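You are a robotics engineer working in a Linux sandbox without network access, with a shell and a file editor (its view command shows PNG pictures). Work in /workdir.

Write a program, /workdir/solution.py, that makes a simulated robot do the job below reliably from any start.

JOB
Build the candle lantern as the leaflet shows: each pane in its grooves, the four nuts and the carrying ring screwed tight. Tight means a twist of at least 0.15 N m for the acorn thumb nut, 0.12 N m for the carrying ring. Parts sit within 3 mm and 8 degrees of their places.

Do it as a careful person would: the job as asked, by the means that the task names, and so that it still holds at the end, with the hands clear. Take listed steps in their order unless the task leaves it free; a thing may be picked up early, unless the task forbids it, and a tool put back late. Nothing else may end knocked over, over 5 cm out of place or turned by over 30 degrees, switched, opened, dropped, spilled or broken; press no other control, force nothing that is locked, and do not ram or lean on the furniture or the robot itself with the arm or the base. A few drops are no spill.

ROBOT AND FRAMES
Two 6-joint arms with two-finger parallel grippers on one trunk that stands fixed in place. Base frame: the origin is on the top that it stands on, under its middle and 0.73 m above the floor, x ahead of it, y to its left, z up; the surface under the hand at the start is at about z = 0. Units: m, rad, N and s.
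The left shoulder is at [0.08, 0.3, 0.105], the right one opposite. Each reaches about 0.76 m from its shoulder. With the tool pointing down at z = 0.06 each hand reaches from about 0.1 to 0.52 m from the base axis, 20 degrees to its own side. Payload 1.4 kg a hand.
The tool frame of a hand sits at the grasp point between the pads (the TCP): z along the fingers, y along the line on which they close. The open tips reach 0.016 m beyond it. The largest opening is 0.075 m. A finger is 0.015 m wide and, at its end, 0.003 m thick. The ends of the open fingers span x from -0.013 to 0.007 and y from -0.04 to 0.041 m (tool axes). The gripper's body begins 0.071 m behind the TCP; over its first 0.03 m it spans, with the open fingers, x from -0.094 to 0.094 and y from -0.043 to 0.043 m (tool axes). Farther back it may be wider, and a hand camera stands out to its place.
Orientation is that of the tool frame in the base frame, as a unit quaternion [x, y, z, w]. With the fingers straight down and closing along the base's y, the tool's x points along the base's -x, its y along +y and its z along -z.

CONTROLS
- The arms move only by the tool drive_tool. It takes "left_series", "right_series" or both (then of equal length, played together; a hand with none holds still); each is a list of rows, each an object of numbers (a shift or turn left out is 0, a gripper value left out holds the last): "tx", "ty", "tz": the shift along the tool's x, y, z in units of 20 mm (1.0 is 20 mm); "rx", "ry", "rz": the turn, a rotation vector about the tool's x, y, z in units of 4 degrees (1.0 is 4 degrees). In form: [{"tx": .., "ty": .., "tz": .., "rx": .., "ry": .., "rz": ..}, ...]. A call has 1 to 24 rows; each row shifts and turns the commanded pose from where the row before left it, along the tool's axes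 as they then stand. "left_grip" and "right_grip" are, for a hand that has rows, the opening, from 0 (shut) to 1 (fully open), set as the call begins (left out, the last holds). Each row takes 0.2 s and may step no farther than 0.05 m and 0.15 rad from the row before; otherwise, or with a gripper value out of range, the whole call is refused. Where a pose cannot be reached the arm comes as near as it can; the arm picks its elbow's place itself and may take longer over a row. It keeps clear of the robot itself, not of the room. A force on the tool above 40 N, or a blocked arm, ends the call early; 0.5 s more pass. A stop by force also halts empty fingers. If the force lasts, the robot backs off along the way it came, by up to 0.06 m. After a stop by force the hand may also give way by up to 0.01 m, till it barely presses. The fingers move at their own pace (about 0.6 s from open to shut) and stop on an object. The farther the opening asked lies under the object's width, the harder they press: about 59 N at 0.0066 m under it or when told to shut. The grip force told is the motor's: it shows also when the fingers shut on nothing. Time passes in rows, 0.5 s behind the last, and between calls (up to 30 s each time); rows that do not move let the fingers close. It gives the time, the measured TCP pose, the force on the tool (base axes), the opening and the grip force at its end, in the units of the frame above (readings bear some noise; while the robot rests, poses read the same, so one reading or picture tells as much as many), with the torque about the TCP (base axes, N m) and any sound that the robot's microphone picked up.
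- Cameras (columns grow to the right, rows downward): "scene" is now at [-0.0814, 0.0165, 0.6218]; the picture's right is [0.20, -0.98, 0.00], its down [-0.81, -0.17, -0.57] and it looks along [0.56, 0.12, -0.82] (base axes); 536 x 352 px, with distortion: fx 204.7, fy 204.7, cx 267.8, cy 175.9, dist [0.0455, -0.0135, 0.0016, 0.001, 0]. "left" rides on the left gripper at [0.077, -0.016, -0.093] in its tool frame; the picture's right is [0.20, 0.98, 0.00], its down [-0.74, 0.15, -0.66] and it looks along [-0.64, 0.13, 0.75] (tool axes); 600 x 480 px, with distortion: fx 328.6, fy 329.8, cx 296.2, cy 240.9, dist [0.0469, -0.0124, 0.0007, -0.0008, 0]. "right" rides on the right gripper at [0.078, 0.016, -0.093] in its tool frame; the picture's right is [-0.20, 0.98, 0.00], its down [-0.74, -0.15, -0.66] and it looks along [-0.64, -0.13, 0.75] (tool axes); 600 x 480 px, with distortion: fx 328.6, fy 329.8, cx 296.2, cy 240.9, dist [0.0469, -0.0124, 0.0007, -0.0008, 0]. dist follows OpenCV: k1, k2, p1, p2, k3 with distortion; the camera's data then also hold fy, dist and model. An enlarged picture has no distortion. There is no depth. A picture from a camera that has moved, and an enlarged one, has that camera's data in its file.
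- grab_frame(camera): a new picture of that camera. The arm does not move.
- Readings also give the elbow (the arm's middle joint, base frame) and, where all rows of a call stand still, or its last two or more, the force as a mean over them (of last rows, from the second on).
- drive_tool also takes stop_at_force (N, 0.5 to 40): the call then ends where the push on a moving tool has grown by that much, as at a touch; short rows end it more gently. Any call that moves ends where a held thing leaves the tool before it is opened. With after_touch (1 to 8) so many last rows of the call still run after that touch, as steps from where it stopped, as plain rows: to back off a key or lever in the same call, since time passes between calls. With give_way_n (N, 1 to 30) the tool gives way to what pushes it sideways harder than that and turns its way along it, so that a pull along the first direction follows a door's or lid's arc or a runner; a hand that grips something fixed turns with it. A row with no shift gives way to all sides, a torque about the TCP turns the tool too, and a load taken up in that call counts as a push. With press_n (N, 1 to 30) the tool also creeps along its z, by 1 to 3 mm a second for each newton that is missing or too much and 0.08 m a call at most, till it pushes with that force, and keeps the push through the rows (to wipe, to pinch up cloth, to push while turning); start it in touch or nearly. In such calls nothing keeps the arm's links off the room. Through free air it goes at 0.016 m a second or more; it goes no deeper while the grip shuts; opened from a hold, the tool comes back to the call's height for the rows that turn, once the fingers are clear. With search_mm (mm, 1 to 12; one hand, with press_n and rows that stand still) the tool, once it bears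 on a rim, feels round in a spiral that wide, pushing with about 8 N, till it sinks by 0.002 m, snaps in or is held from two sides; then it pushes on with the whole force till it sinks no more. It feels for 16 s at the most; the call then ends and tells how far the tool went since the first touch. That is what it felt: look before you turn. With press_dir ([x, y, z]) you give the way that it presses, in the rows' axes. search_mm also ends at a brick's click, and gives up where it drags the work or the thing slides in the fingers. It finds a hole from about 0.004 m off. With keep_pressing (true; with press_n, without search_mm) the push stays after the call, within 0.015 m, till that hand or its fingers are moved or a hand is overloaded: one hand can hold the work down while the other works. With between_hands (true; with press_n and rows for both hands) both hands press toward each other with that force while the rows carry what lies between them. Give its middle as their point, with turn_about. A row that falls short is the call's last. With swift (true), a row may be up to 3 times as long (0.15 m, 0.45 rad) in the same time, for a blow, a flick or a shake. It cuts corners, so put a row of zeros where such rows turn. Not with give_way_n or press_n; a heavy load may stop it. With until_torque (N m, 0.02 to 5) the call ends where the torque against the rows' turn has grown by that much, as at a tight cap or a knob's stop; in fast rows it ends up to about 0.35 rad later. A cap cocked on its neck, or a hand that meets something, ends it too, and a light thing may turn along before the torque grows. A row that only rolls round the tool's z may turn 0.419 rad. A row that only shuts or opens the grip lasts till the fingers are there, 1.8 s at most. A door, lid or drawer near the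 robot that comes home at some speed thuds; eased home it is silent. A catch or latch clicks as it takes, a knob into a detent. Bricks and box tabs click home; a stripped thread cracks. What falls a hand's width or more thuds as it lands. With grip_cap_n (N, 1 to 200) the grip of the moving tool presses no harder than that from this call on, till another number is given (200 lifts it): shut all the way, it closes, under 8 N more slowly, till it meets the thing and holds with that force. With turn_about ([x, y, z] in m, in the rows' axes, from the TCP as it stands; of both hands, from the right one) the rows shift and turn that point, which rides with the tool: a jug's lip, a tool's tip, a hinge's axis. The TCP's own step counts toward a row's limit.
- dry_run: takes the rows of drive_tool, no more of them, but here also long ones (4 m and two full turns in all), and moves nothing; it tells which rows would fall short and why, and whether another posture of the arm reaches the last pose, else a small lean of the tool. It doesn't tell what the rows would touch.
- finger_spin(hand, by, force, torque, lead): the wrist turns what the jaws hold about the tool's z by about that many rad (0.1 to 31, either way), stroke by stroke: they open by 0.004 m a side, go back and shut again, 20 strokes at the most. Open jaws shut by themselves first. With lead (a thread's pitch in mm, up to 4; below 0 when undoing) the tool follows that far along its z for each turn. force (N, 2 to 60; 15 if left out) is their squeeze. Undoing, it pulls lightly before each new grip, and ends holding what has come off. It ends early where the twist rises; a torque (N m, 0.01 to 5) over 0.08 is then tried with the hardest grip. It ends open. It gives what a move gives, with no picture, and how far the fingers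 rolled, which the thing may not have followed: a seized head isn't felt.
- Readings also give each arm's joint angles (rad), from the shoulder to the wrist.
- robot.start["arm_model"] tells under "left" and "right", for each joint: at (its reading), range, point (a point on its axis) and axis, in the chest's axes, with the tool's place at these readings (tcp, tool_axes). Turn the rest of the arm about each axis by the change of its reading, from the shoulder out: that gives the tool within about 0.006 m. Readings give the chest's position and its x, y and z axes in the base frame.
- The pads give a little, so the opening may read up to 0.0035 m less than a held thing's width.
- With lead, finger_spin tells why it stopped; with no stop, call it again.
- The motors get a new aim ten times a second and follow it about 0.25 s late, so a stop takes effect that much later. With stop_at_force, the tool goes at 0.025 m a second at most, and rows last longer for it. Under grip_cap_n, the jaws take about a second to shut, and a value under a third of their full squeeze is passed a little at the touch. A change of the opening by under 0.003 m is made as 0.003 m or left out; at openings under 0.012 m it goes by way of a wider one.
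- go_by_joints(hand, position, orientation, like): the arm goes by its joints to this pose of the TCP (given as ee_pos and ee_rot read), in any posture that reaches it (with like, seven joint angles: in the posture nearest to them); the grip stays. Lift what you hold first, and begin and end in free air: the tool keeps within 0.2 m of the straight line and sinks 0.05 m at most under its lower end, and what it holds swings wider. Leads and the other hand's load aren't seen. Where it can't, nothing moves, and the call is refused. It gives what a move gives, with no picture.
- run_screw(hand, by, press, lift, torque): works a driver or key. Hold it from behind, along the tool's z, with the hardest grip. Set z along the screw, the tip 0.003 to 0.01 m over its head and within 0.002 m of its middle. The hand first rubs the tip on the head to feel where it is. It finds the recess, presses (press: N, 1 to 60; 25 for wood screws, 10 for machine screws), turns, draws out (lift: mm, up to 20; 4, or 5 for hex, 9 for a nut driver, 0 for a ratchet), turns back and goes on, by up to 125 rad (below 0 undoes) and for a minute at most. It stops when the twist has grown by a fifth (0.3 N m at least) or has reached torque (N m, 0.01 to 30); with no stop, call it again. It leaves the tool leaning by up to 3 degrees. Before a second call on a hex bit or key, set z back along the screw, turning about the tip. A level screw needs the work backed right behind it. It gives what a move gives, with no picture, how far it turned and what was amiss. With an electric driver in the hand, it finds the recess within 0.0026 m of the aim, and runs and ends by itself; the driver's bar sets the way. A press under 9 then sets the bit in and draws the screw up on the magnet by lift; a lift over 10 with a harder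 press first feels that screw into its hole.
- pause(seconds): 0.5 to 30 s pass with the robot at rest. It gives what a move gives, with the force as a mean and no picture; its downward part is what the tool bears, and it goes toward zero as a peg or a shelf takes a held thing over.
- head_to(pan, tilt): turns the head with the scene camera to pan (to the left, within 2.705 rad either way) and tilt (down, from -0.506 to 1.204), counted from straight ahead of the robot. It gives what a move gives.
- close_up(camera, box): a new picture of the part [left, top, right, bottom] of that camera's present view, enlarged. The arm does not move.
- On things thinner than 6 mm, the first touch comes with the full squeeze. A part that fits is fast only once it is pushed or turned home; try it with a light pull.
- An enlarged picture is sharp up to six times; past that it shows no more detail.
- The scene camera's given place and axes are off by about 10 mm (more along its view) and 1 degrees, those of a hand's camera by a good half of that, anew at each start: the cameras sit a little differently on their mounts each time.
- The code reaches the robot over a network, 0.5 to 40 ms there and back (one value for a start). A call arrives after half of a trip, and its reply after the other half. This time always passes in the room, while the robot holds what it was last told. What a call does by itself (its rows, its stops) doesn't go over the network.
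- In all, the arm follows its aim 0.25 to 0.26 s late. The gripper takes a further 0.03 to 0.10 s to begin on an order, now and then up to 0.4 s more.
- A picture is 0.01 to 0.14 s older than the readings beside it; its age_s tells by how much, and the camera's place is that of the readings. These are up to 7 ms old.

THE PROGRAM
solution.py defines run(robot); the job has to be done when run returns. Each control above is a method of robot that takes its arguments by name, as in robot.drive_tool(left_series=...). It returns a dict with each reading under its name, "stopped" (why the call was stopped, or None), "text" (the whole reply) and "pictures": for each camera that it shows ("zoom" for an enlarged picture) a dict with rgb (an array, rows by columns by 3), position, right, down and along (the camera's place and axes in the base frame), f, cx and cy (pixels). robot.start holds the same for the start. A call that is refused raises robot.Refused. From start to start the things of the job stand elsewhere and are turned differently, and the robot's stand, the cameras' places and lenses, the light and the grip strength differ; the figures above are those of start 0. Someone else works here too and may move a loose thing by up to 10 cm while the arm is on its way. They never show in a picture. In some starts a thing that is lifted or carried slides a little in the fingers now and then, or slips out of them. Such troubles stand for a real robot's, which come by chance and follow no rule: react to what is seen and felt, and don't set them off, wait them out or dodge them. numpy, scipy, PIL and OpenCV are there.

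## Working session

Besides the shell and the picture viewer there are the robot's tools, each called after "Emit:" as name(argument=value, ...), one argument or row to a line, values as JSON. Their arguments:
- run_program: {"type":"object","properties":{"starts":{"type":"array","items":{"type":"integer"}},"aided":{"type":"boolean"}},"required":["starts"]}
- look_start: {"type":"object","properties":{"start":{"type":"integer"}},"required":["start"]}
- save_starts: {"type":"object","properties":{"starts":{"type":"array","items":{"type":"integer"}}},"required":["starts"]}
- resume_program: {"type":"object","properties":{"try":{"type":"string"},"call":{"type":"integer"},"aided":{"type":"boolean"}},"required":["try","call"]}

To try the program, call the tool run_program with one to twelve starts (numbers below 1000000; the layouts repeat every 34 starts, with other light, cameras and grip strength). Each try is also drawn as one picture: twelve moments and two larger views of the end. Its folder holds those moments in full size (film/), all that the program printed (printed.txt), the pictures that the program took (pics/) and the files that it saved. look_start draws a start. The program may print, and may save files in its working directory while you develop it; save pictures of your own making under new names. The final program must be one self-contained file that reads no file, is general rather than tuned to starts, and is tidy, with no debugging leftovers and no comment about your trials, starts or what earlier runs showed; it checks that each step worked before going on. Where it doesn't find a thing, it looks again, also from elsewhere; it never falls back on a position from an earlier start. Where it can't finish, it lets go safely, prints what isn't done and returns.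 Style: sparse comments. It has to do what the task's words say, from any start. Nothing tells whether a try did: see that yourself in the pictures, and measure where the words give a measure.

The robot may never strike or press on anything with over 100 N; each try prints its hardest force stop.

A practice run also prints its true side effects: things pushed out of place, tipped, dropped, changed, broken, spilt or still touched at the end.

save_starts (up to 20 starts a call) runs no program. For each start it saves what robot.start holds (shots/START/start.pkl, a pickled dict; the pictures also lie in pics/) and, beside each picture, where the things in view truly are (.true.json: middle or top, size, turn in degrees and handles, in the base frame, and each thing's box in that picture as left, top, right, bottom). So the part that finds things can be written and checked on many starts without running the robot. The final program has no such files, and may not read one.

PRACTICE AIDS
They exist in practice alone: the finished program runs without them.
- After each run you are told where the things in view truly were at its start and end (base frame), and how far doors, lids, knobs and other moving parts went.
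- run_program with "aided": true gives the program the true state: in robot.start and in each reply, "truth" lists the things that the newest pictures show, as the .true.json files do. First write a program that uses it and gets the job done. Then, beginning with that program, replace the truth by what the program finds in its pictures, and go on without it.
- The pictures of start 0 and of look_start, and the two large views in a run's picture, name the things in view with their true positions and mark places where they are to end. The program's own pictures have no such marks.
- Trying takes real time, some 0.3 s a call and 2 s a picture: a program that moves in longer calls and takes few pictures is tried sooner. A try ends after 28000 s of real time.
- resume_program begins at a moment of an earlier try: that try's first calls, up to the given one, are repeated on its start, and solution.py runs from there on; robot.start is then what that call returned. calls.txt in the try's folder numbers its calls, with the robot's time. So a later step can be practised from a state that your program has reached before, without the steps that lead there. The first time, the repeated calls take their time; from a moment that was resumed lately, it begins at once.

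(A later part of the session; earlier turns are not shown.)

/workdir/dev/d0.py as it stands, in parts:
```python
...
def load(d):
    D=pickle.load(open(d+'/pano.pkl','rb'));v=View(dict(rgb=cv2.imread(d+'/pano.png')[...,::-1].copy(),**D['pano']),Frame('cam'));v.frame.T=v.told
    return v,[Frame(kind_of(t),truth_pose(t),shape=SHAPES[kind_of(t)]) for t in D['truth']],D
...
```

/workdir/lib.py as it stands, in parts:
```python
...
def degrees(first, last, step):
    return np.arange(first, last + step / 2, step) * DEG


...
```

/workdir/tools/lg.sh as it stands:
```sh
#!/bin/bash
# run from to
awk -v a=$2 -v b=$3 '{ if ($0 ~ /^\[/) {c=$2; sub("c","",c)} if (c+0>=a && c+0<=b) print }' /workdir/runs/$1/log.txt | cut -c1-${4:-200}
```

View /tmp/a.png

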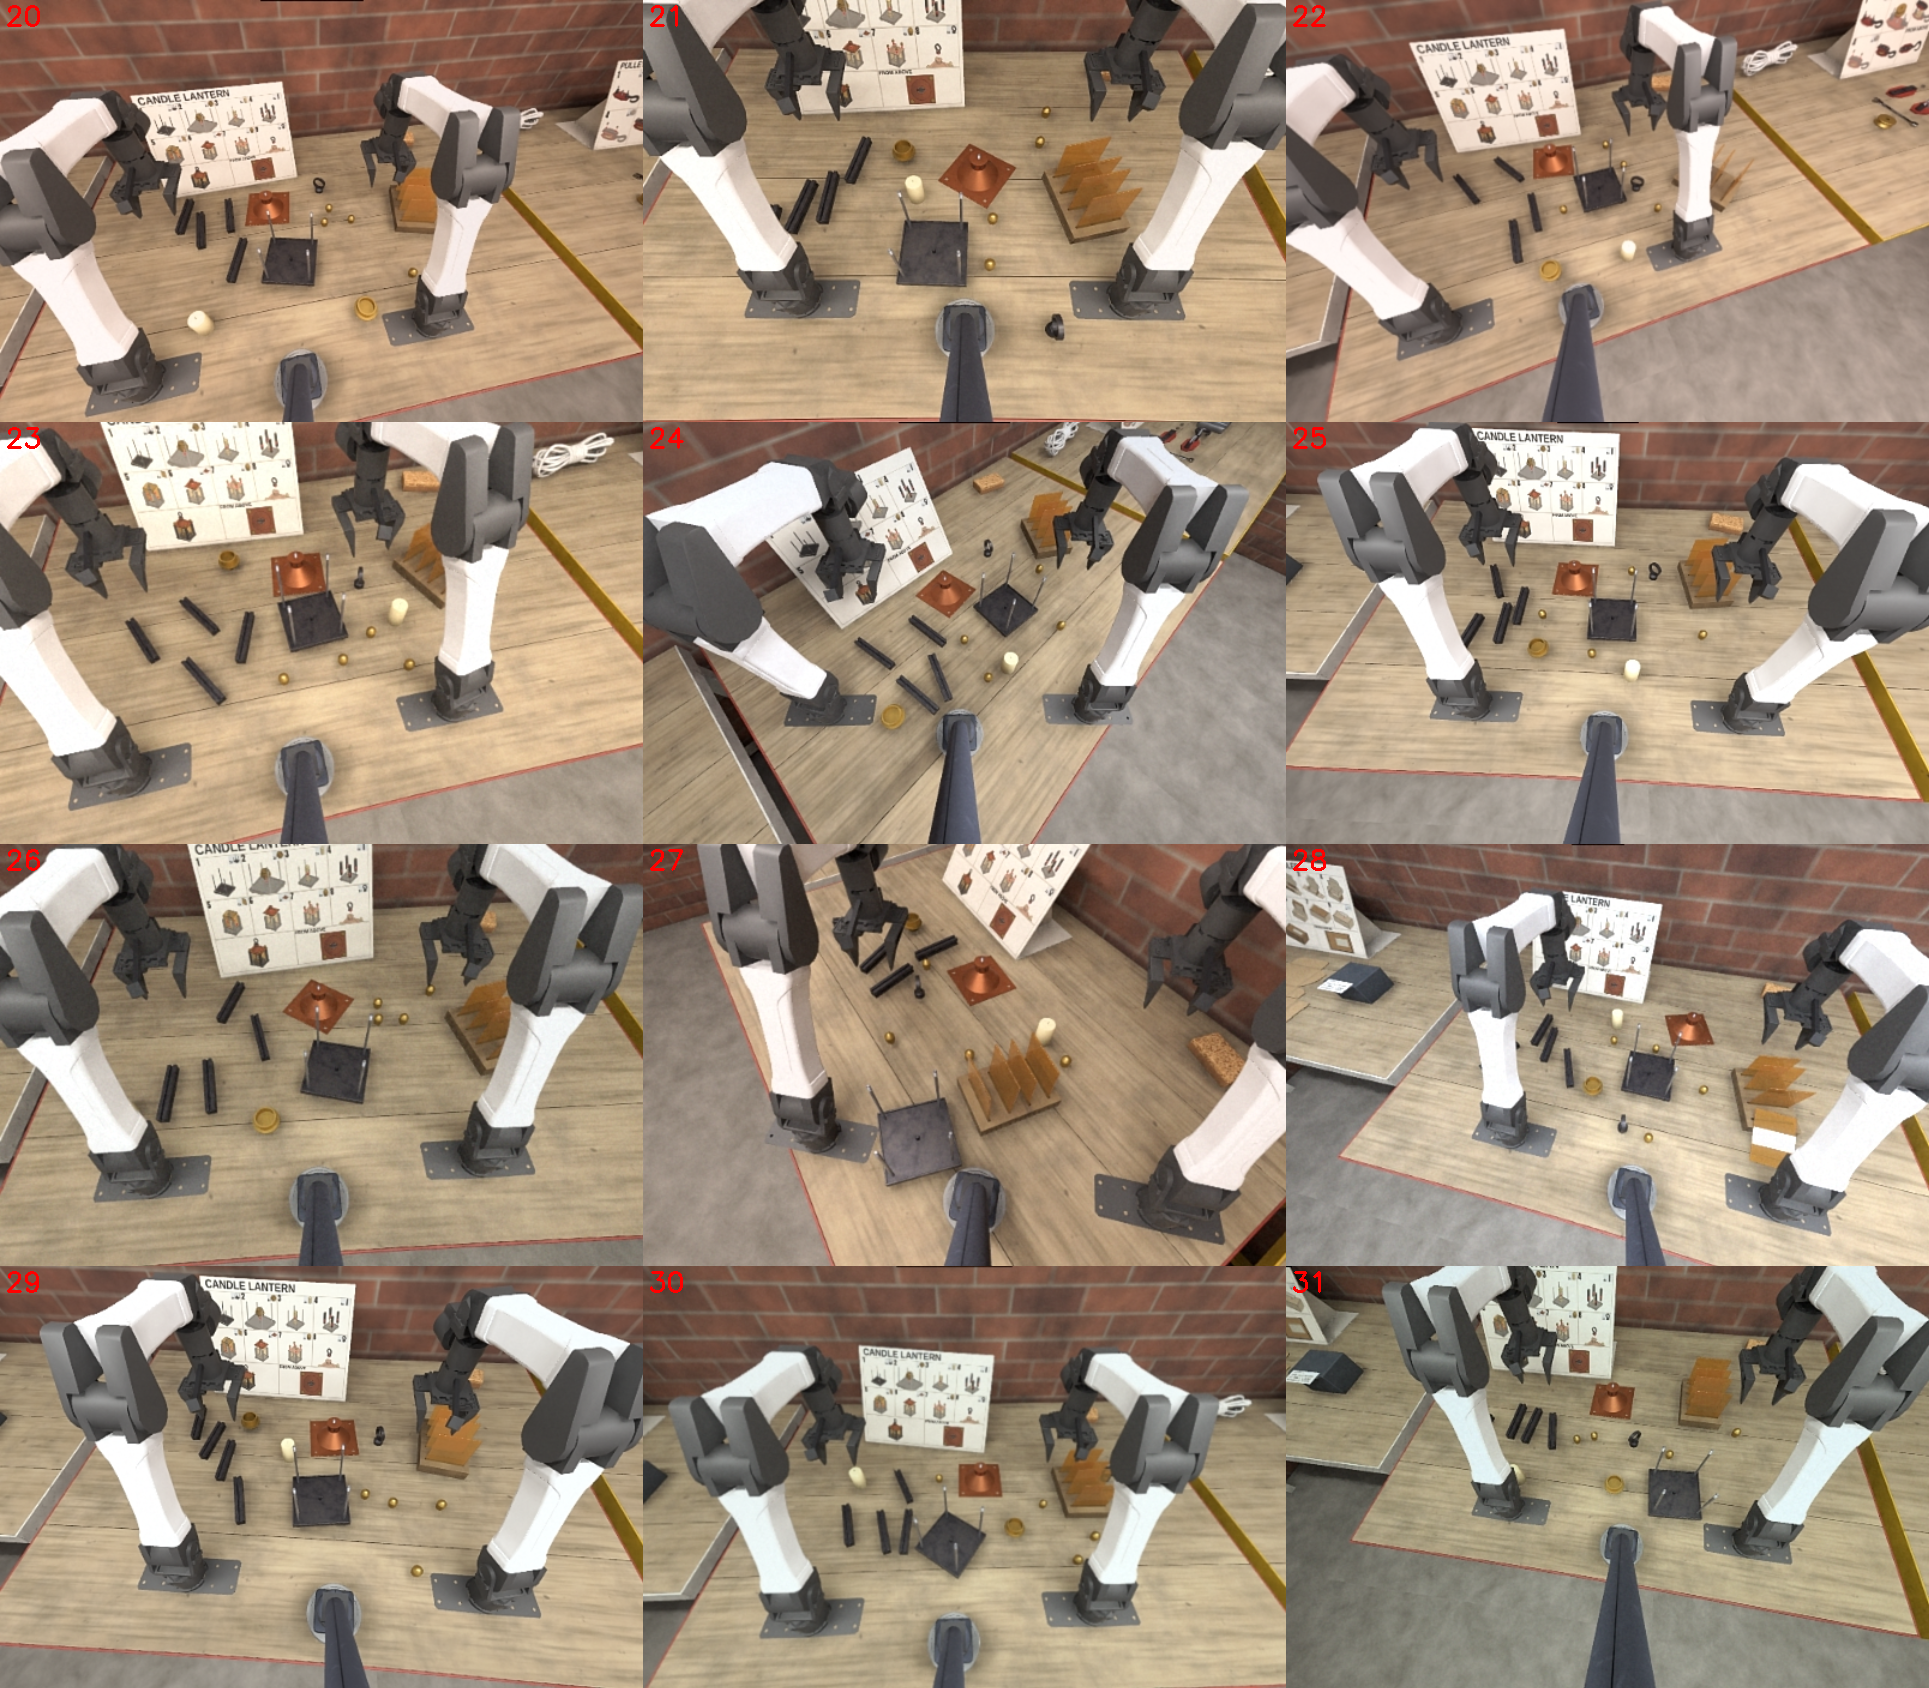

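```bash
cd /workdir && for s in 20 25; do echo == $s; grep -n "plan\|passes\|TROUBLE\|site\|survey\|relocate\|calibrated\|stays" runs/044_start$s/log.txt | cut -d' ' -f2,5- | cut -c1-170 | sed -n '1,8p;18,34p'; done; echo == 31; head -12 runs/044_start31/log.txt | cut -c1-200; echo == 27;  head -14 runs/044_start27/log.txt | cut -c1-260
```

```text
== 20
c13 survey {'roof': 1, 'pane': 4, 'post': 4, 'socket': 1, 'candle': 1, 'ring': 1, 'nut': 4}
c37 stays base 0.948 0.502
c38 stays roof 0.913 0.66
c60 stays base 0.945 0.595
c61 stays roof 0.913 0.749
c68 survey {'roof': 1, 'pane': 4, 'post': 4, 'socket': 1, 'candle': 1, 'ring': 1, 'nut': 4}
c68 calibrated [1.62 2.98 2.88 0.76 1.23 2.72 1.7  0.76 0.93 2.21 7.25 1.54 1.81 1.75 3.35 1.91 0.8  3.2  1.23 0.74 2.34 2.12] [ 0.27 -0.  ] 76.985
c68 site 0.69 [ 0.27 -0.  ] 76.985
c322 plan post 0.0 left [1.0, 0.0, 0.63, 0.32]
c322 passes 0.298
c388 plan pane 0.432 right [0.0, 0.58, 1.02, 1.13]
c433 plan pane 0.446 right [0.0, 0.72, 1.12, 1.01]
c483 plan pane 0.0 left [0.0, 0.39, 1.02, 0.0]
c483 passes 0.392
c547 plan pane 0.0 left [0.0, 0.0, 0.84, 0.0]
c547 passes 0
c547 relocate pane 0.2 None
c547 TROUBLE the pane cannot be brought to its place
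c558 survey {'roof': 1, 'pane': 1, 'post': 0, 'socket': 0, 'candle': 0, 'ring': 1, 'nut': 4}
c558 plan pane 0.0 left [0.0, 0.0, 0.84, 0.0]
c558 passes 0
c558 relocate pane 0.2 None
c558 TROUBLE the pane cannot be brought to its place
c565 survey {'roof': 1, 'pane': 1, 'post': 0, 'socket': 0, 'candle': 0, 'ring': 1, 'nut': 4}
c565 plan pane 0.0 left [0.0, 0.0, 0.84, 0.0]
== 25
c13 survey {'roof': 1, 'pane': 4, 'post': 4, 'socket': 1, 'candle': 1, 'ring': 1, 'nut': 4}
c37 stays base 0.895 1.169
c38 stays roof 0.916 1.699
c60 stays base 0.893 0.752
c61 stays roof 0.909 1.28
c68 survey {'roof': 1, 'pane': 4, 'post': 4, 'socket': 1, 'candle': 1, 'ring': 1, 'nut': 4}
c68 calibrated [2.65 1.43 4.74 1.63 1.29 1.36 0.91 2.08 1.82 2.15 1.91 2.94 2.71 1.2  1.44 0.96 2.05 2.8  2.59 2.37 1.67 2.58] [ 0.31 -0.01] -0.498
c68 site 1 [ 0.31 -0.01] -0.498
c183 plan post 0.0 left [1.0, 0.0, 1.09, 1.09]
c183 passes 1
c240 plan post 0.0 left [0.98, 0.0, 1.09, 1.09]
c240 passes 0.984
c303 plan post 0.0 left [1.0, 0.0, 1.09, 0.68]
c303 passes 0.684
c358 plan post 0.0 left [1.01, 0.0, 1.01, 0.31]
c358 passes 0.499
c423 plan pane 0.79 right [0.0, 0.76, 1.11, 1.03]
c466 plan pane 0.462 right [0.0, 0.7, 0.85, 0.86]
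c512 plan pane 0.339 right [0.0, 0.5, 0.85, 0.86]
c564 plan pane 0.0 left [0.0, 0.0, 0.85, 0.47]
c564 passes 0
c564 relocate pane 0.2 None
c564 TROUBLE the pane cannot be brought to its place
c576 survey {'roof': 1, 'pane': 1, 'post': 0, 'socket': 0, 'candle': 0, 'ring': 1, 'nut': 4}
c576 plan pane 0.0 left [0.0, 0.0, 0.85, 0.5]
== 31
[36 c13 59s cpu19] survey {'roof': 1, 'pane': 4, 'post': 4, 'socket': 1, 'candle': 1, 'ring': 1, 'nut': 4}
[39 c15 83s cpu21] TROUBLE the left camera does not find the base and the roof in their places
[40 c22 92s cpu22] base False 0.933 [ 0.29 -0.07  0.   -0.02 -0.01  0.02]
[66 c22 122s cpu33] survey {'roof': 1, 'pane': 4, 'post': 4, 'socket': 1, 'candle': 1, 'ring': 1, 'nut': 4}
[67 c29 140s cpu33] base False 0.931 [ 0.01 -0.02  0.   -0.02 -0.01 -0.01]
[94 c29 149s cpu42] survey {'roof': 1, 'pane': 4, 'post': 4, 'socket': 1, 'candle': 1, 'ring': 1, 'nut': 4}
[97 c31 163s cpu44] TROUBLE the left camera does not find the base and the roof in their places
[98 c38 173s cpu45] base False 0.94 [ 0.24 -0.05  0.   -0.02 -0.01  0.02]
[126 c38 186s cpu54] survey {'roof': 1, 'pane': 4, 'post': 4, 'socket': 1, 'candle': 1, 'ring': 1, 'nut': 4}
[127 c45 203s cpu55] base False 0.933 [ 0.02 -0.04  0.   -0.02 -0.01 -0.  ]
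[155 c45 220s cpu65] survey {'roof': 1, 'pane': 4, 'post': 4, 'socket': 1, 'candle': 1, 'ring': 1, 'nut': 4}
[158 c47 238s cpu67] TROUBLE the left camera does not find the base and the roof in their places
== 27
[37 c13 70s cpu21] survey {'roof': 1, 'pane': 4, 'post': 4, 'socket': 1, 'candle': 0, 'ring': 1, 'nut': 4}
[49 c37 168s cpu25] stays base 0.732 1.18
[50 c38 169s cpu25] stays roof 0.951 1.27
   !! 39 drive_tool stopped in row 13 (right hand): the force on the tool passed its limit at 51 N (the readings are from after the stop); the commanded pose is now the measured one []
[51 c39 179s cpu27] TROUBLE the right arm was stopped in row 13 (right hand): the force on the tool passed its limit at 51 N (the readings are from after the stop); the commanded pose is now the measured one
[52 c47 191s cpu28] base False 0.587 [-0.03  2.32 -0.   -0.02 -0.   -1.69]
[53 c47 197s cpu33] base True 0.647 [ 3.86 -2.58 -0.   -0.   -0.    3.44]
[82 c47 214s cpu44] survey {'roof': 1, 'pane': 4, 'post': 4, 'socket': 1, 'candle': 1, 'ring': 1, 'nut': 4}
[83 c54 236s cpu44] base False 0.659 [-0.04  0.01  0.    0.   -0.    0.02]
[112 c54 262s cpu56] survey {'roof': 1, 'pane': 4, 'post': 4, 'socket': 1, 'candle': 1, 'ring': 1, 'nut': 4}
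[124 c78 347s cpu59] stays base 0.671 0.528
[125 c79 349s cpu59] stays roof 0.933 1.606
   !! 80 drive_tool stopped in row 13 (right hand): the force on the tool passed its limit at 46 N (the readings are from after the stop); the commanded pose is now the measured one []
[126 c80 357s cpu62] TROUBLE the right arm was stopped in row 13 (right hand): the force on the tool passed its limit at 46 N (the readings are from after the stop); the commanded pose is now the measured one
```

```bash
cd /workdir && echo == 21; tools/lg.sh 044_start21 1195 1280 190 | cut -d' ' -f1,2,5-; echo == 29; tools/lg.sh 044_start29 520 602 210 | cut -d' ' -f1,2,5-; echo == 30; tools/lg.sh 044_start30 835 875 210 | cut -d' ' -f1,2,5-
```

```text
== 21
[921 c1197 stroke 59 20.8 15 5.93 True -0.04 -0.09 11.7 [-4.  -4.8  0.8]
[922 c1203 sits nut 0.826 [ 0.03  0.09 -0.05 -0.21 -0.01 -0.82]
[923 c1203 done advance so1 ca1 po4 pa4 ro1 nu4 ri0
[924 c1203 plan ring 0.352 right [0.3, 0.38, 1.25, 1.52]
[925 c1205 locate ring 0.88 [ 1.06  0.82 -0.    0.01 -0.    0.24] [ 0.11 -0.56 -0.86  0.32  0.07 -0.3 ]
[928 c1208 locate ring 0.866 [-0.09 -0.48  0.    0.   -0.   -0.02] [ 0.32  0.31  0.4   0.02  0.02 -0.02]
  1210 drive_tool None ["right hand out of reach, approached as far as the arm can: row 3 (row 3: the arm would meet the robot's body; short by 0.004 m and 0.0 rad)"]
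[930 c1210 near grip [-6.49  0.18 -5.34 -0.31  0.08 -0.11]
[931 c1210 at grip [-6.49  0.18 -5.34 -0.31  0.08 -0.11]
[932 c1212 TROUBLE the ring was missed by the fingers
[933 c1221 base False 0.872 [ 0.06  0.19  0.08 -0.02 -0.06 -0.06]
[939 c1221 survey {'roof': 0, 'pane': 0, 'post': 0, 'socket': 0, 'candle': 0, 'ring': 1, 'nut': 0}
[940 c1222 examine ring
[941 c1222 TROUBLE the table is out of sight
[942 c1229 base False 0.882 [ 0.02 -0.01  0.07 -0.01 -0.03  0.01]
[948 c1229 survey {'roof': 0, 'pane': 0, 'post': 0, 'socket': 0, 'candle': 0, 'ring': 1, 'nut': 0}
[949 c1232 examine ring
[959 c1232 examined ring [ 0.01 -0.16  0.01] 0.02
[960 c1232 plan ring 0.319 right [0.3, 0.38, 1.25, 1.52]
[961 c1234 locate ring 0.89 [ 0.54  0.5  -0.    0.01 -0.    0.84] [-0.1  -0.35 -0.59  0.27  0.05 -0.2 ]
[963 c1236 locate ring 0.858 [-0.06 -0.21  0.    0.   -0.   -0.2 ] [ 0.14  0.13  0.19  0.03  0.03 -0.03]
  1237 drive_tool None ["right hand out of reach, approached as far as the arm can: row 3 (row 3: the arm would meet the robot's body; short by 0.005 m and 0.0 rad)"]
[965 c1237 near grip [-6.86 -0.59 -6.28  0.07  0.06 -0.29]
[966 c1237 at grip [-6.86 -0.59 -6.28  0.07  0.06 -0.29]
[967 c1239 TROUBLE the ring was missed by the fingers
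[968 c1248 base False 0.865 [-0.03 -0.    0.06 -0.01  0.01 -0.  ]
[974 c1248 survey {'roof': 0, 'pane': 0, 'post': 0, 'socket': 0, 'candle': 0, 'ring': 1, 'nut': 0}
[975 c1249 examine ring
[976 c1249 TROUBLE the table is out of sight
[977 c1256 base False 0.877 [ 0.01  0.01  0.06  0.   -0.01 -0.01]
[983 c1256 survey {'roof': 0, 'pane': 0, 'post': 0, 'socket': 0, 'candle': 0, 'ring': 1, 'nut': 0}
[984 c1257 examine ring
[985 c1257 TROUBLE the table is out of sight
[986 c1264 base False 0.878 [-0.01 -0.01  0.04 -0.01 -0.    0.01]
[992 c1264 survey {'roof': 0, 'pane': 0, 'post': 0, 'socket': 0, 'candle': 0, 'ring': 1, 'nut': 0}
[993 c1267 examine ring
[1004 c1267 examined ring [ 0.01 -0.16  0.01] 0.007
[1005 c1267 plan ring 0.3 right [0.25, 0.38, 1.25, 1.52]
[1006 c1269 locate ring 0.926 [ 0.08 -0.22 -0.    0.   -0.01  0.99] [-0.41  0.14 -0.58  0.18  0.34 -0.09]
[1008 c1271 locate ring 0.867 [ 0.13 -0.18 -0.    0.01 -0.01 -0.1 ] [ 0.06  0.12 -0.06  0.11  0.07 -0.1 ]
  1272 drive_tool None ["right hand out of reach, approached as far as the arm can: row 4 (row 4: the arm would meet the robot's body; short by 0.004 m and 0.0 rad)"]
[1010 c1272 near grip [-3.94  1.24 -5.32 -0.04 -0.09  0.34]
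  1273 drive_tool None ["right hand out of reach, approached as far as the arm can: row 1 (row 1: the arm would meet the robot's body; short by 0.003 m and 0.0 rad)"]
  1274 drive_tool None ["right hand out of reach, approached as far as the arm can: row 1 (row 1: the arm would meet the robot's body; short by 0.007 m and 0.0 rad)"]
  1275 drive_tool None ["right hand out of reach, approached as far as the arm can: row 1 (row 1: the arm would meet the robot's body; short by 0.007 m and 0.0 rad)"]
[1013 c1275 at grip [-3.95  1.33 -5.32 -0.04 -0.09  0.34]
[1014 c1277 TROUBLE the ring was missed by the fingers
== 29
[546 c521 locate pane 0.87 [ 0.83  1.21 -0.   -0.1   0.    0.03] [ 0.18 -0.8  -0.54  0.06  0.03 -0.07]
[549 c524 locate pane 0.918 [0.41 0.37 0.   0.05 0.   0.13] [ 0.47 -0.24  0.05  0.02  0.   -0.02]
[552 c527 near grip [-0.53  0.38 -0.2  -0.01  0.17 -0.  ]
[554 c527 at grip [-0.53  0.38 -0.2  -0.01  0.17 -0.  ]
[555 c528 gripped pane 2.2 59.9
[557 c535 inspect pane [0.76, 0.91, 0.0, 0.91] 0.821 [10.36 -0.01  2.42 -0.34 -7.79  0.63] [ 9.19 -1.5   6.97  0.1  -1.17 -0.39] [-0.32 -0.02  0.01 -0.04 -0.02 -0.02]
[558 c538 inspect pane [0.76, 0.61, 0.69, 0.0, 0.9, 0.93] 0.235 [ 8.51 -0.07 -0.17 -0.29 -7.93  0.77] [ 1.44 -1.89 -1.59  0.12 -1.09 -0.4 ] [ 0.29 -0.04 -0.01 -0.01  0.03  0.  ]
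[559 c538 miss [ 9.87 -1.83 -3.06  0.31 -9.26  0.24] [-0.6 -0.8  1.8]
[565 c547 inspect pane [0.68, 0.93, 0.8, 0.0, 0.89, 0.92] 0.225 [-0.82 -0.08  1.18  1.24 -2.19 -1.45] [ 2.61 -0.18  4.02  0.63 -0.24 -0.41] [-0.15 -0.37  0.02  0.06  0.05 -0.05]
[566 c547 TROUBLE the pane has turned in the fingers
  548 drive_tool None ['right hand out of reach, approached as far as the arm can: row 5 (row 5: joint 4 at its end (1 is at the shoulder); short by 0.003 m and 0.0 rad)']
[567 c558 base False 0.881 [ 0.66  0.32 -0.01  0.   -0.16  0.  ]
[587 c558 survey {'roof': 1, 'pane': 1, 'post': 0, 'socket': 0, 'candle': 0, 'ring': 1, 'nut': 4}
[588 c558 plan pane 0.0 left [0.0, 1.0, 0.86, 0.49]
[589 c558 passes 0.846
  559 drive_tool None ['right hand out of reach, approached as far as the arm can: row 2 (row 2: joint 4 at its end (1 is at the shoulder); short by 0.017 m and 0.07 rad)']
[590 c559 TROUBLE the right arm falls short
[591 c567 base False 0.888 [ 0.17 -0.   -0.01  0.01 -0.07  0.01]
[610 c567 survey {'roof': 1, 'pane': 1, 'post': 0, 'socket': 0, 'candle': 0, 'ring': 1, 'nut': 4}
[611 c567 plan pane 0.0 left [0.0, 1.0, 0.86, 0.49]
[612 c567 passes 0.863
[613 c572 locate pane 0.473 [-2.31  0.08 -0.97 -0.82 -2.74  1.35] [ 6.22  1.4   3.67  0.85 -0.48 -0.68]
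[616 c575 locate pane 0.742 [ 2.2   0.    2.5  -0.3   2.28  1.16] [ 2.73  0.2   2.62  0.26  0.14 -0.12]
[619 c578 near grip [ 0.22 -0.31 -1.63 -0.    0.12 -0.1 ]
[621 c578 at grip [ 0.22 -0.31 -1.63 -0.    0.12 -0.1 ]
[622 c579 gripped pane 2.6 59.9
[625 c588 inspect pane [0.32, 0.24, 0.0, 0.93] 1.174 [-1.32 -1.41  6.57 -0.07 -4.83  1.78] [-1.78  3.68 -4.51 -0.08  0.43 -0.51] [-1.32  0.09  0.02 -0.01  0.02 -0.1 ]
[626 c591 inspect pane [0.35, 0.22, 0.39, 0.0, 0.91, 0.94] 0.254 [ 2.33 -1.17  3.98  2.29 -4.24  3.1 ] [-6.58  3.56 -3.54 -0.21 -0.2  -1.23] [-0.56  0.49 -0.   -0.03 -0.   -0.03]
[627 c593 inspect pane [0.22, 0.32, 0.32, 0.25, 0.0, 0.92, 0.95, 0.81] 0.159 [ 1.87  0.04  5.25  1.22 -0.42 -0.71] [-6.72  3.23 -5.26  0.01  0.89  1.14] [-1.14  0.38  0.01 -0.02  0.13  0.07]
[628 c596 inspect pane [0.58, 0.41, 0.14, 0.0, 0.96, 0.9] 1.094 [ 4.79 -3.02  9.32 -0.06 -2.17  3.34] [ -5.15   4.86 -12.23  -0.16   0.69  -1.73] [-1.4   0.47  0.02 -0.04  0.08  0.16]
[629 c598 inspect pane [0.31, 0.08, 0.2, 0.39, 0.0, 0.67, 0.91, 0.91] 0.193 [12.97 -1.31 10.45  0.45  6.47 -2.57] [-5.74 -0.09 -9.79 -0.98 -4.13  4.  ] [-1.16  0.55  0.02 -0.02  0.08  0.1 ]
[630 c600 inspect pane [0.77, 0.08, 0.18, 0.33, 0.25, 0.0, 0.77, 0.9, 0.92, 0.87] 0.157 [15.04 -4.49 16.75 -2.36  6.    0.49] [ -4.79   8.03 -17.57   0.58  -2.15  -1.57] [-1.13  0.35  0.02 -0.01  
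[631 c600 TROUBLE the pane or the lantern is not where it was
[632 c601 relocate pane 0.2 None
== 30
[648 c838 locate nut 0.953 [-0.49 -0.12 -0.   -0.01  0.   -0.19] [-0.38  0.08  0.01 -0.07 -0.07  0.04]
[650 c840 near grip [-0.24  0.84 -0.63 -0.16 -0.02 -0.06]
[652 c840 at grip [-0.24  0.84 -0.63 -0.16 -0.02 -0.06]
[653 c841 gripped nut 21.1 30.7
[655 c845 inspect nut [0.84, 0.0, 0.77, 0.95] 0.46 [ 1.78 -0.1  -1.62 -0.53 -4.63  0.4 ] [-0.63  0.97  0.38 -0.1   0.21 -0.18] [-0.28 -0.39 -0.01  0.03  0.01 -0.13]
[656 c848 inspect nut [0.89, 0.0, 0.87, 0.72, 0.95, 0.7] 0.139 [ 0.39  0.03 -0.56 -0.44 -0.06  0.23] [ 0.49  2.68  0.11  0.52 -0.63  0.66] [-0.02 -0.55 -0.03 -0.04  0.01 -0.02]
[657 c848 miss [-2.45  4.08 -2.    0.55 -0.62 -0.3 ] [ 1.1 -2.9  2.9]
[660 c853 inspect nut [0.84, 0.0, 0.86, 0.61, 0.95, 0.69] 0.165 [ 0.04  0.06 -0.06  0.09 -0.01 -0.08] [ 1.58 -0.12  0.54  0.21  0.02  0.46] [-0.09 -0.06 -0.01  0.01 -0.04  0.02]
[661 c853 miss [-0.58  0.04 -1.94  0.03  0.16 -0.33] [-1.2 -2.1  2.5]
[662 c853 peck -0.8 0.0
[663 c854 miss [-0.19  0.15  5.16 -0.65 -0.45 -0.09] [-4.7  2.  15.6]
[664 c855 miss [ 0.24 -0.97 -1.25 -0.3  -0.01  0.04] [-0.6  1.6 -2.8]
[668 c861 inspect nut [0.78, 0.0, 0.89, 0.61, 0.94, 0.68] 0.152 [-0.03 -0.09 -0.07  0.02  0.58 -0.05] [-0.08  0.1   0.83  0.26 -0.13 -0.04] [-0.58  0.17 -0.01  0.02 -0.08 -0.12]
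[669 c861 miss [ 0.89  0.14 -0.78 -0.25  0.4   0.32] [ 1.   0.  -0.8]
[670 c861 peck -1.0 0.0
[671 c862 miss [ 0.37  1.24  4.46 -0.33 -0.32  0.28] [-3.   2.7 13.9]
[672 c865 miss [  3.26  -5.63   2.76  -0.69  -2.03 -59.74] [-2.3 -0.2  2.8]
[673 c869 sits nut 0.39 [ 0.85 -0.63 -3.42  0.31  0.24  0.01]
[674 c869 TROUBLE the nut is not in its seat
[675 c872 sits nut 0.186 [ 2.93 -2.11  5.22  0.11 -0.38  0.02]
```

```bash
cd /workdir && sed -n 1,24p src/20_shapes.py; grep -n "def rack_shape" -A16 src/20_shapes.py; grep -n "def leaflet_shape" -A12 src/20_shapes.py; sed -n 228,248p src/20_shapes.py; cat src/35_kin.py; sed -n 163,212p src/50_detect.py
```

```text
# ------------------------------------------------------------------ shapes

NOTHING, DARK, BRASS, COPPER, STEEL, SILVER, WAX, AMBER, WOOD, PAPER = range(10)
MAX_PLANES = 14
FAR = 0.025

ROD_AT, ROD_TOP, FLOOR, RIM = 0.052, 0.157, 0.018, 0.022
POST_HALF, POST_LENGTH = 0.01, 0.125
PANE_HALF, PANE_HEIGHT = 0.0465, 0.123
ROOF_PLATE, ROOF_CAP, STUD_TOP = 0.003, 0.061, 0.073
CUP_FLOOR, CUP_TOP, PEG_TOP, CANDLE_HEIGHT = 0.02, 0.036, 0.028, 0.064
HOOP_AT, HOOP_RADIUS, HOOP_HALF = 0.036, 0.021, 0.0045
EAVES = FLOOR + POST_LENGTH
SEAT_HEIGHT = {"nut": EAVES + ROOF_PLATE, "ring": EAVES + ROOF_CAP}
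SLOTS = [shift(0, y, 0.006) for y in (-0.063, -0.021, 0.021, 0.063)]
CORNERS = turn(Z, degrees(0, 270, 90)) @ shift(-ROD_AT, -ROD_AT)
SIDES = turn(Z, degrees(0, 270, 90)) @ shift(0, -ROD_AT)


class Shape:
    """Convex solids, the edges that can form their outline, and surface points."""

    def __init__(self, spacing=0.004, creased=False):
        self.spacing, self.creased = spacing, creased
ARM_LINKS = {1: plain((-32, 32, -38, 38, -32, 298)),
             2: plain((-90, -30, -36, 36, -20, 277), (-60, 34, -48, 48, -34, 34)),
             3: plain((-35, 35, -40, 40, -35, 40), (-90, 40, -35, 35, 40, 108))}
PEDESTAL = plain((-45, 50, -48, 48, -105, 35), (-38, 38, -112, 112, -105, -100))
# The mast and the pedestal with the margins that the controller keeps from them.
MAST = strut(Shape(), (-0.012, 0, 0.01), (-0.13, 0, 0.62), 0.048)
FENCE = plain((-53, 58, -58, 58, -105, 42), (-58, 58, -132, 132, -105, -78))
SHAPES = {
    "base": base_shape(),
    "socket": Shape(0.002).lathe([(0, 0), (13, 0), (13, 17), (27, 17), (27, 20), (21, 20), (21, 36), (0, 36)], BRASS),
    "candle": Shape(0.003).lathe([(0, 0), (15.6, 0), (17.4, 2), (17.4, 62), (15.6, 64), (0, 64)], WAX)
    .lathe([(1, 64), (1, 72)], DARK, outline=False),
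    "post": post_shape(False),
    "grooved post": post_shape(True),
    "pane": Shape().box((-PANE_HALF, PANE_HALF), (-0.0015, 0.0015), (0, PANE_HEIGHT), AMBER),
    "rack": Shape(0.006).box((-0.06, 0.06), (-0.085, 0.085), (0, 0.03), WOOD),
    "roof": roof_shape(),
    "nut": Shape(0.0012).lathe([(0, 0), (9.1, 0), (9.1, 5), (11.03, 7.6), (11.03, 19.3), (6.3, 26), (2.5, 28.6),
                                (0, 28.8)], BRASS),
    "ring": ring_shape(),
}
# -------------------------------------------------------------- kinematics

JOINT_AXES = Z, Y, Y, Y, X, Z
LINKS = shift(0.02), shift(z=0.2641), shift(-0.06, 0, 0.245), shift(z=0.0741), np.eye(4), shift(0.044, 0, 0.1662)
SHOULDER = {side: shift(0.06, 0.3 * side, 0.105) for side in (1, -1)}
LIMITS = {side: np.array([sorted((-3.019 * side, 2.583 * side)), (-1.536, 2.059), (0.035, 3.054), (-1.536, 1.536),
                          (-1.536, 1.536), (-2.059, 2.059)]).T for side in (1, -1)}


def chain(side, q):
    """The frames of the six joints and of the tool."""
    T, frames = SHOULDER[side], []
    for k, (axis, link) in enumerate(zip(JOINT_AXES, LINKS)):
        frames.append(T @ turn(axis, q[..., k]))
        T = frames[-1] @ link
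    return frames + [T]


def joints_for(side, T):
    """Joint angles for tool poses; a pose beyond reach gets a stretched elbow."""
    wrist = (T @ inv(LINKS[5]))[..., :3, 3] - SHOULDER[side][:3, 3]
    q1 = np.arctan2(wrist[..., 1], wrist[..., 0])
    M = turn(Z, -q1) @ T
    pitch = (np.arctan2(M[..., 0, 2], M[..., 2, 2]) + 1) % (2 * PI) - 1
    out = np.hypot(wrist[..., 0], wrist[..., 1]) - 0.02 - 0.0741 * np.sin(pitch)
    up = wrist[..., 2] - 0.0741 * np.cos(pitch)
    a, b = 0.2641, np.hypot(0.06, 0.245)
    bend = np.arccos(np.clip((out ** 2 + up ** 2 - a * a - b * b) / (2 * a * b), -1, 1))
    q2 = np.arctan2(out, up) - np.arctan2(b * np.sin(bend), a + b * np.cos(bend))
    q3 = bend + np.arctan2(0.06, 0.245)
    return np.stack([q1, q2, q3, pitch - q2 - q3, -np.arcsin(np.clip(M[..., 1, 2], -1, 1)),
                     np.arctan2(M[..., 1, 0], M[..., 1, 1])], -1)


def slack(side, q):
    """How far the joints are from their limits and the arm from being stretched or leaning far back."""
    low, high = LIMITS[side]
    return np.minimum(np.minimum(q - low, high - q).min(-1), np.minimum(q[..., 2] - 0.6, q[..., 1] + 0.85))
    def in_rack(self):
        """Rated sightings of panes that have fallen back into the rack, one for each slot at most."""
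        for rack in [f for f in self.known if f.name == "rack"]:
            for slot in empty_slots(rack, [f for f in self.known if f.name == "pane"]):
                panes = [Frame("pane", slot @ T, shape=SHAPES["pane"]) for T in FALLEN]
                qualities = [self.confirm([pane], {pane: spread(5, 2, 2, 3, 2.5, 1.5)}) for pane in panes]
                log("guess", "pane", np.array(qualities), mmdeg(to_twist(inv(slot) @ panes[np.argmax(qualities)].T)))
                if max(qualities) > 0.5:
                    yield max(qualities), panes[np.argmax(qualities)]

    def find(self, name, count, fallen=False):
        """Up to count parts of this kind, besides the known things."""
        rated = self.in_rack() if name == "pane" else self.on_table(name, count, fallen)
        return self.adopt([part for _, part in sorted(rated, key=lambda item: -item[0])], count)

    def find_rack(self, slots, earlier):
        """The rack, by the panes that stand in these slots, and those panes."""
        loaded = Shape()
        for T in slots:
            loaded.solid(apply(T, SHAPES["pane"].corners), AMBER, cloud=False)
        loaded.solid(SHAPES["rack"].corners, WOOD, False, False)
        best, found = 0, []
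        for score, T in [(0.45, f.T) for f in earlier] + (self.guesses(loaded, RESTS["rack"], 3) if slots else []):
            rack = Frame("rack", T, shape=SHAPES["rack"])
            panes = [Frame("pane", slot, rack, SHAPES["pane"]) for slot in slots]
            quality = self.confirm([rack] + panes, {rack: freedom(rack, 4, 3), **{pane: IN_SLOT for pane in panes}})
            log("guess", "rack", score, quality, rack.T[:2, 3])
            if score + quality > 1 and quality > best:
                best, found = quality, [rack] + panes
        self.known += found
        return found

    def find_leaflet(self):
        """A wall that rises from the near edge of the big white sheet."""
        white = cv2.morphologyEx(np.uint8(self.maps[WAX] > 0.5), cv2.MORPH_CLOSE, np.ones((7, 7)))
        points = table_grid(0.004)
        points = self.in_sight(points[points[:, 0] > 0.4], cv2.morphologyEx(white, cv2.MORPH_OPEN, np.ones((9, 9))))
        edge = np.array([points[points[:, 1] == y][0] for y in np.unique(points[:, 1])])
        if len(edge) < 25:
            return []
        a, b = edge[:-20], edge[20:]
        normals = unit(np.cross(b - a, [0, 0, 1]))
        on_line = abs(np.einsum("kij,kj->ki", edge - a[:, None], normals)) < 0.005
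        k = on_line.sum(1).argmax()
        ends = edge[on_line[k]][[0, -1]]
        half = norm(ends[1] - ends[0]) / 2 + 0.015
        corners = [(x + 0.15 * z, y, z) for x in (0, 0.1) for y in (-half, half) for z in (0, 0.3)]
        pose = flat(*ends.mean(0)[:2], np.arctan2(normals[k, 1], normals[k, 0]))
        self.known.append(Frame("leaflet", pose, shape=Shape().solid(corners, PAPER, outline=False)))
        return self.known[-1:]
```

```bash
cd /workdir && python3 - <<'EOF'
import glob,json,numpy as np
for s in range(0,20):
    f=glob.glob(f"shots/{s}/pics/*scene.true.json")
    if not f: continue
    T=json.load(open(f[0])); T=T if isinstance(T,list) else T.get("things",T)
    P=[t for t in T if "pane" in t["name"]]
    b=[t for t in T if "base" in t["name"]][0]
    out=[]
    for t in P:
        x,y,z=t["centre"]; r=np.hypot(x-.08,y+.3); out.append("(%.2f %.2f z%.2f r%.2f a%d)"%(x,y,z,r,(t["yaw"]-np.degrees(np.arctan2(y+.3,x-.08)))%180))
    print(s,np.round(b["centre"][:2],2),*out)
EOF
```

```text
0 [0.25 0.11] (0.18 -0.12 z0.07 r0.20 a16) (0.23 -0.14 z0.07 r0.22 a28) (0.26 -0.14 z0.07 r0.24 a35) (0.30 -0.16 z0.07 r0.27 a43)
1 [0.3  0.04] (0.32 -0.29 z0.07 r0.24 a90) (0.36 -0.28 z0.07 r0.28 a90) (0.40 -0.28 z0.07 r0.32 a90) (0.44 -0.28 z0.07 r0.36 a90)
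2 [0.3  0.04] (0.26 -0.30 z0.07 r0.18 a88) (0.31 -0.31 z0.07 r0.23 a89) (0.34 -0.31 z0.07 r0.26 a88) (0.38 -0.31 z0.07 r0.30 a89)
3 [ 0.27 -0.12] (0.36 -0.38 z0.07 r0.29 a106) (0.41 -0.38 z0.07 r0.34 a104) (0.45 -0.38 z0.07 r0.37 a103) (0.49 -0.38 z0.07 r0.41 a101)
4 [ 0.3  -0.12] (0.15 -0.39 z0.07 r0.12 a119) (0.20 -0.41 z0.07 r0.16 a111) (0.23 -0.42 z0.07 r0.19 a107) (0.27 -0.44 z0.07 r0.23 a104)
5 [ 0.27 -0.1 ] (0.31 -0.37 z0.07 r0.24 a120) (0.36 -0.36 z0.07 r0.29 a115) (0.40 -0.35 z0.07 r0.32 a112) (0.44 -0.34 z0.07 r0.36 a110)
6 [ 0.28 -0.12] (0.26 -0.40 z0.07 r0.20 a126) (0.30 -0.39 z0.07 r0.24 a119) (0.34 -0.38 z0.07 r0.27 a115) (0.38 -0.38 z0.07 r0.31 a112)
7 [ 0.23 -0.16] (0.28 -0.51 z0.07 r0.29 a138) (0.32 -0.51 z0.07 r0.32 a132) (0.36 -0.51 z0.07 r0.35 a128) (0.40 -0.51 z0.07 r0.38 a124)
8 [ 0.28 -0.08] (0.24 -0.38 z0.07 r0.18 a125) (0.29 -0.37 z0.07 r0.22 a118) (0.32 -0.37 z0.07 r0.25 a114) (0.37 -0.36 z0.07 r0.29 a111)
9 [ 0.3  -0.09] (0.26 -0.41 z0.07 r0.21 a128) (0.31 -0.41 z0.07 r0.25 a121) (0.35 -0.40 z0.07 r0.28 a117) (0.39 -0.40 z0.07 r0.32 a114)
10 [ 0.27 -0.  ] (0.39 -0.26 z0.07 r0.31 a44) (0.43 -0.29 z0.07 r0.35 a50) (0.46 -0.32 z0.07 r0.38 a53) (0.49 -0.34 z0.07 r0.41 a57)
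11 [ 0.39 -0.15] (0.17 -0.45 z0.07 r0.17 a0) (0.21 -0.42 z0.07 r0.18 a165) (0.27 -0.38 z0.07 r0.21 a144)
12 [ 0.31 -0.06] (0.21 -0.40 z0.07 r0.16 a127) (0.25 -0.40 z0.07 r0.20 a119) (0.29 -0.40 z0.07 r0.23 a114) (0.33 -0.40 z0.07 r0.27 a110)
13 [ 0.3  -0.12] (0.31 -0.43 z0.07 r0.26 a112) (0.35 -0.44 z0.07 r0.31 a108) (0.39 -0.44 z0.07 r0.34 a106) (0.43 -0.45 z0.07 r0.38 a105)
14 [0.16 0.06] (0.23 -0.39 z0.07 r0.17 a133) (0.27 -0.38 z0.07 r0.21 a125) (0.31 -0.37 z0.07 r0.24 a119) (0.35 -0.36 z0.07 r0.28 a115)
15 [0.18 0.08] (0.20 -0.41 z0.07 r0.16 a105) (0.25 -0.43 z0.07 r0.21 a101) (0.28 -0.44 z0.07 r0.25 a99) (0.32 -0.46 z0.07 r0.29 a98)
16 [ 0.17 -0.04] (0.31 -0.16 z0.07 r0.27 a72) (0.36 -0.15 z0.07 r0.32 a75) (0.39 -0.14 z0.07 r0.35 a76) (0.43 -0.13 z0.07 r0.39 a78)
17 [ 0.14 -0.08] (0.39 -0.48 z0.07 r0.35 a115) (0.43 -0.49 z0.07 r0.40 a112) (0.47 -0.49 z0.07 r0.43 a110) (0.51 -0.49 z0.07 r0.47 a109)
18 [0.29 0.1 ] (0.33 -0.26 z0.07 r0.25 a75) (0.38 -0.27 z0.07 r0.30 a77) (0.41 -0.27 z0.07 r0.34 a78) (0.46 -0.27 z0.07 r0.38 a80)
19 [ 0.29 -0.09] (0.29 -0.43 z0.07 r0.25 a135) (0.33 -0.42 z0.07 r0.28 a129) (0.37 -0.41 z0.07 r0.31 a124)
```

Emit:
save_starts(
  starts=[20,21,22,23,24,25,26,27,28,29,30,31,32,33],
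)

```text
shots/20: start.pkl, pics/000_scene.true.json, pics/000_right.true.json, pics/000_left.true.json
shots/21: start.pkl, pics/000_scene.true.json, pics/000_right.true.json, pics/000_left.true.json
shots/22: start.pkl, pics/000_scene.true.json, pics/000_right.true.json, pics/000_left.true.json
shots/23: start.pkl, pics/000_scene.true.json, pics/000_right.true.json, pics/000_left.true.json
shots/24: start.pkl, pics/000_scene.true.json, pics/000_right.true.json, pics/000_left.true.json
shots/25: start.pkl, pics/000_scene.true.json, pics/000_right.true.json, pics/000_left.true.json
shots/26: start.pkl, pics/000_scene.true.json, pics/000_right.true.json, pics/000_left.true.json
shots/27: start.pkl, pics/000_scene.true.json, pics/000_right.true.json, pics/000_left.true.json
shots/28: start.pkl, pics/000_scene.true.json, pics/000_right.true.json, pics/000_left.true.json
shots/29: start.pkl, pics/000_scene.true.json, pics/000_right.true.json, pics/000_left.true.json
shots/30: start.pkl, pics/000_scene.true.json, pics/000_right.true.json, pics/000_left.true.json
shots/31: start.pkl, pics/000_scene.true.json, pics/000_right.true.json, pics/000_left.true.json
shots/32: start.pkl, pics/000_scene.true.json, pics/000_right.true.json, pics/000_left.true.json
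shots/33: start.pkl, pics/000_scene.true.json, pics/000_right.true.json, pics/000_left.true.json
```

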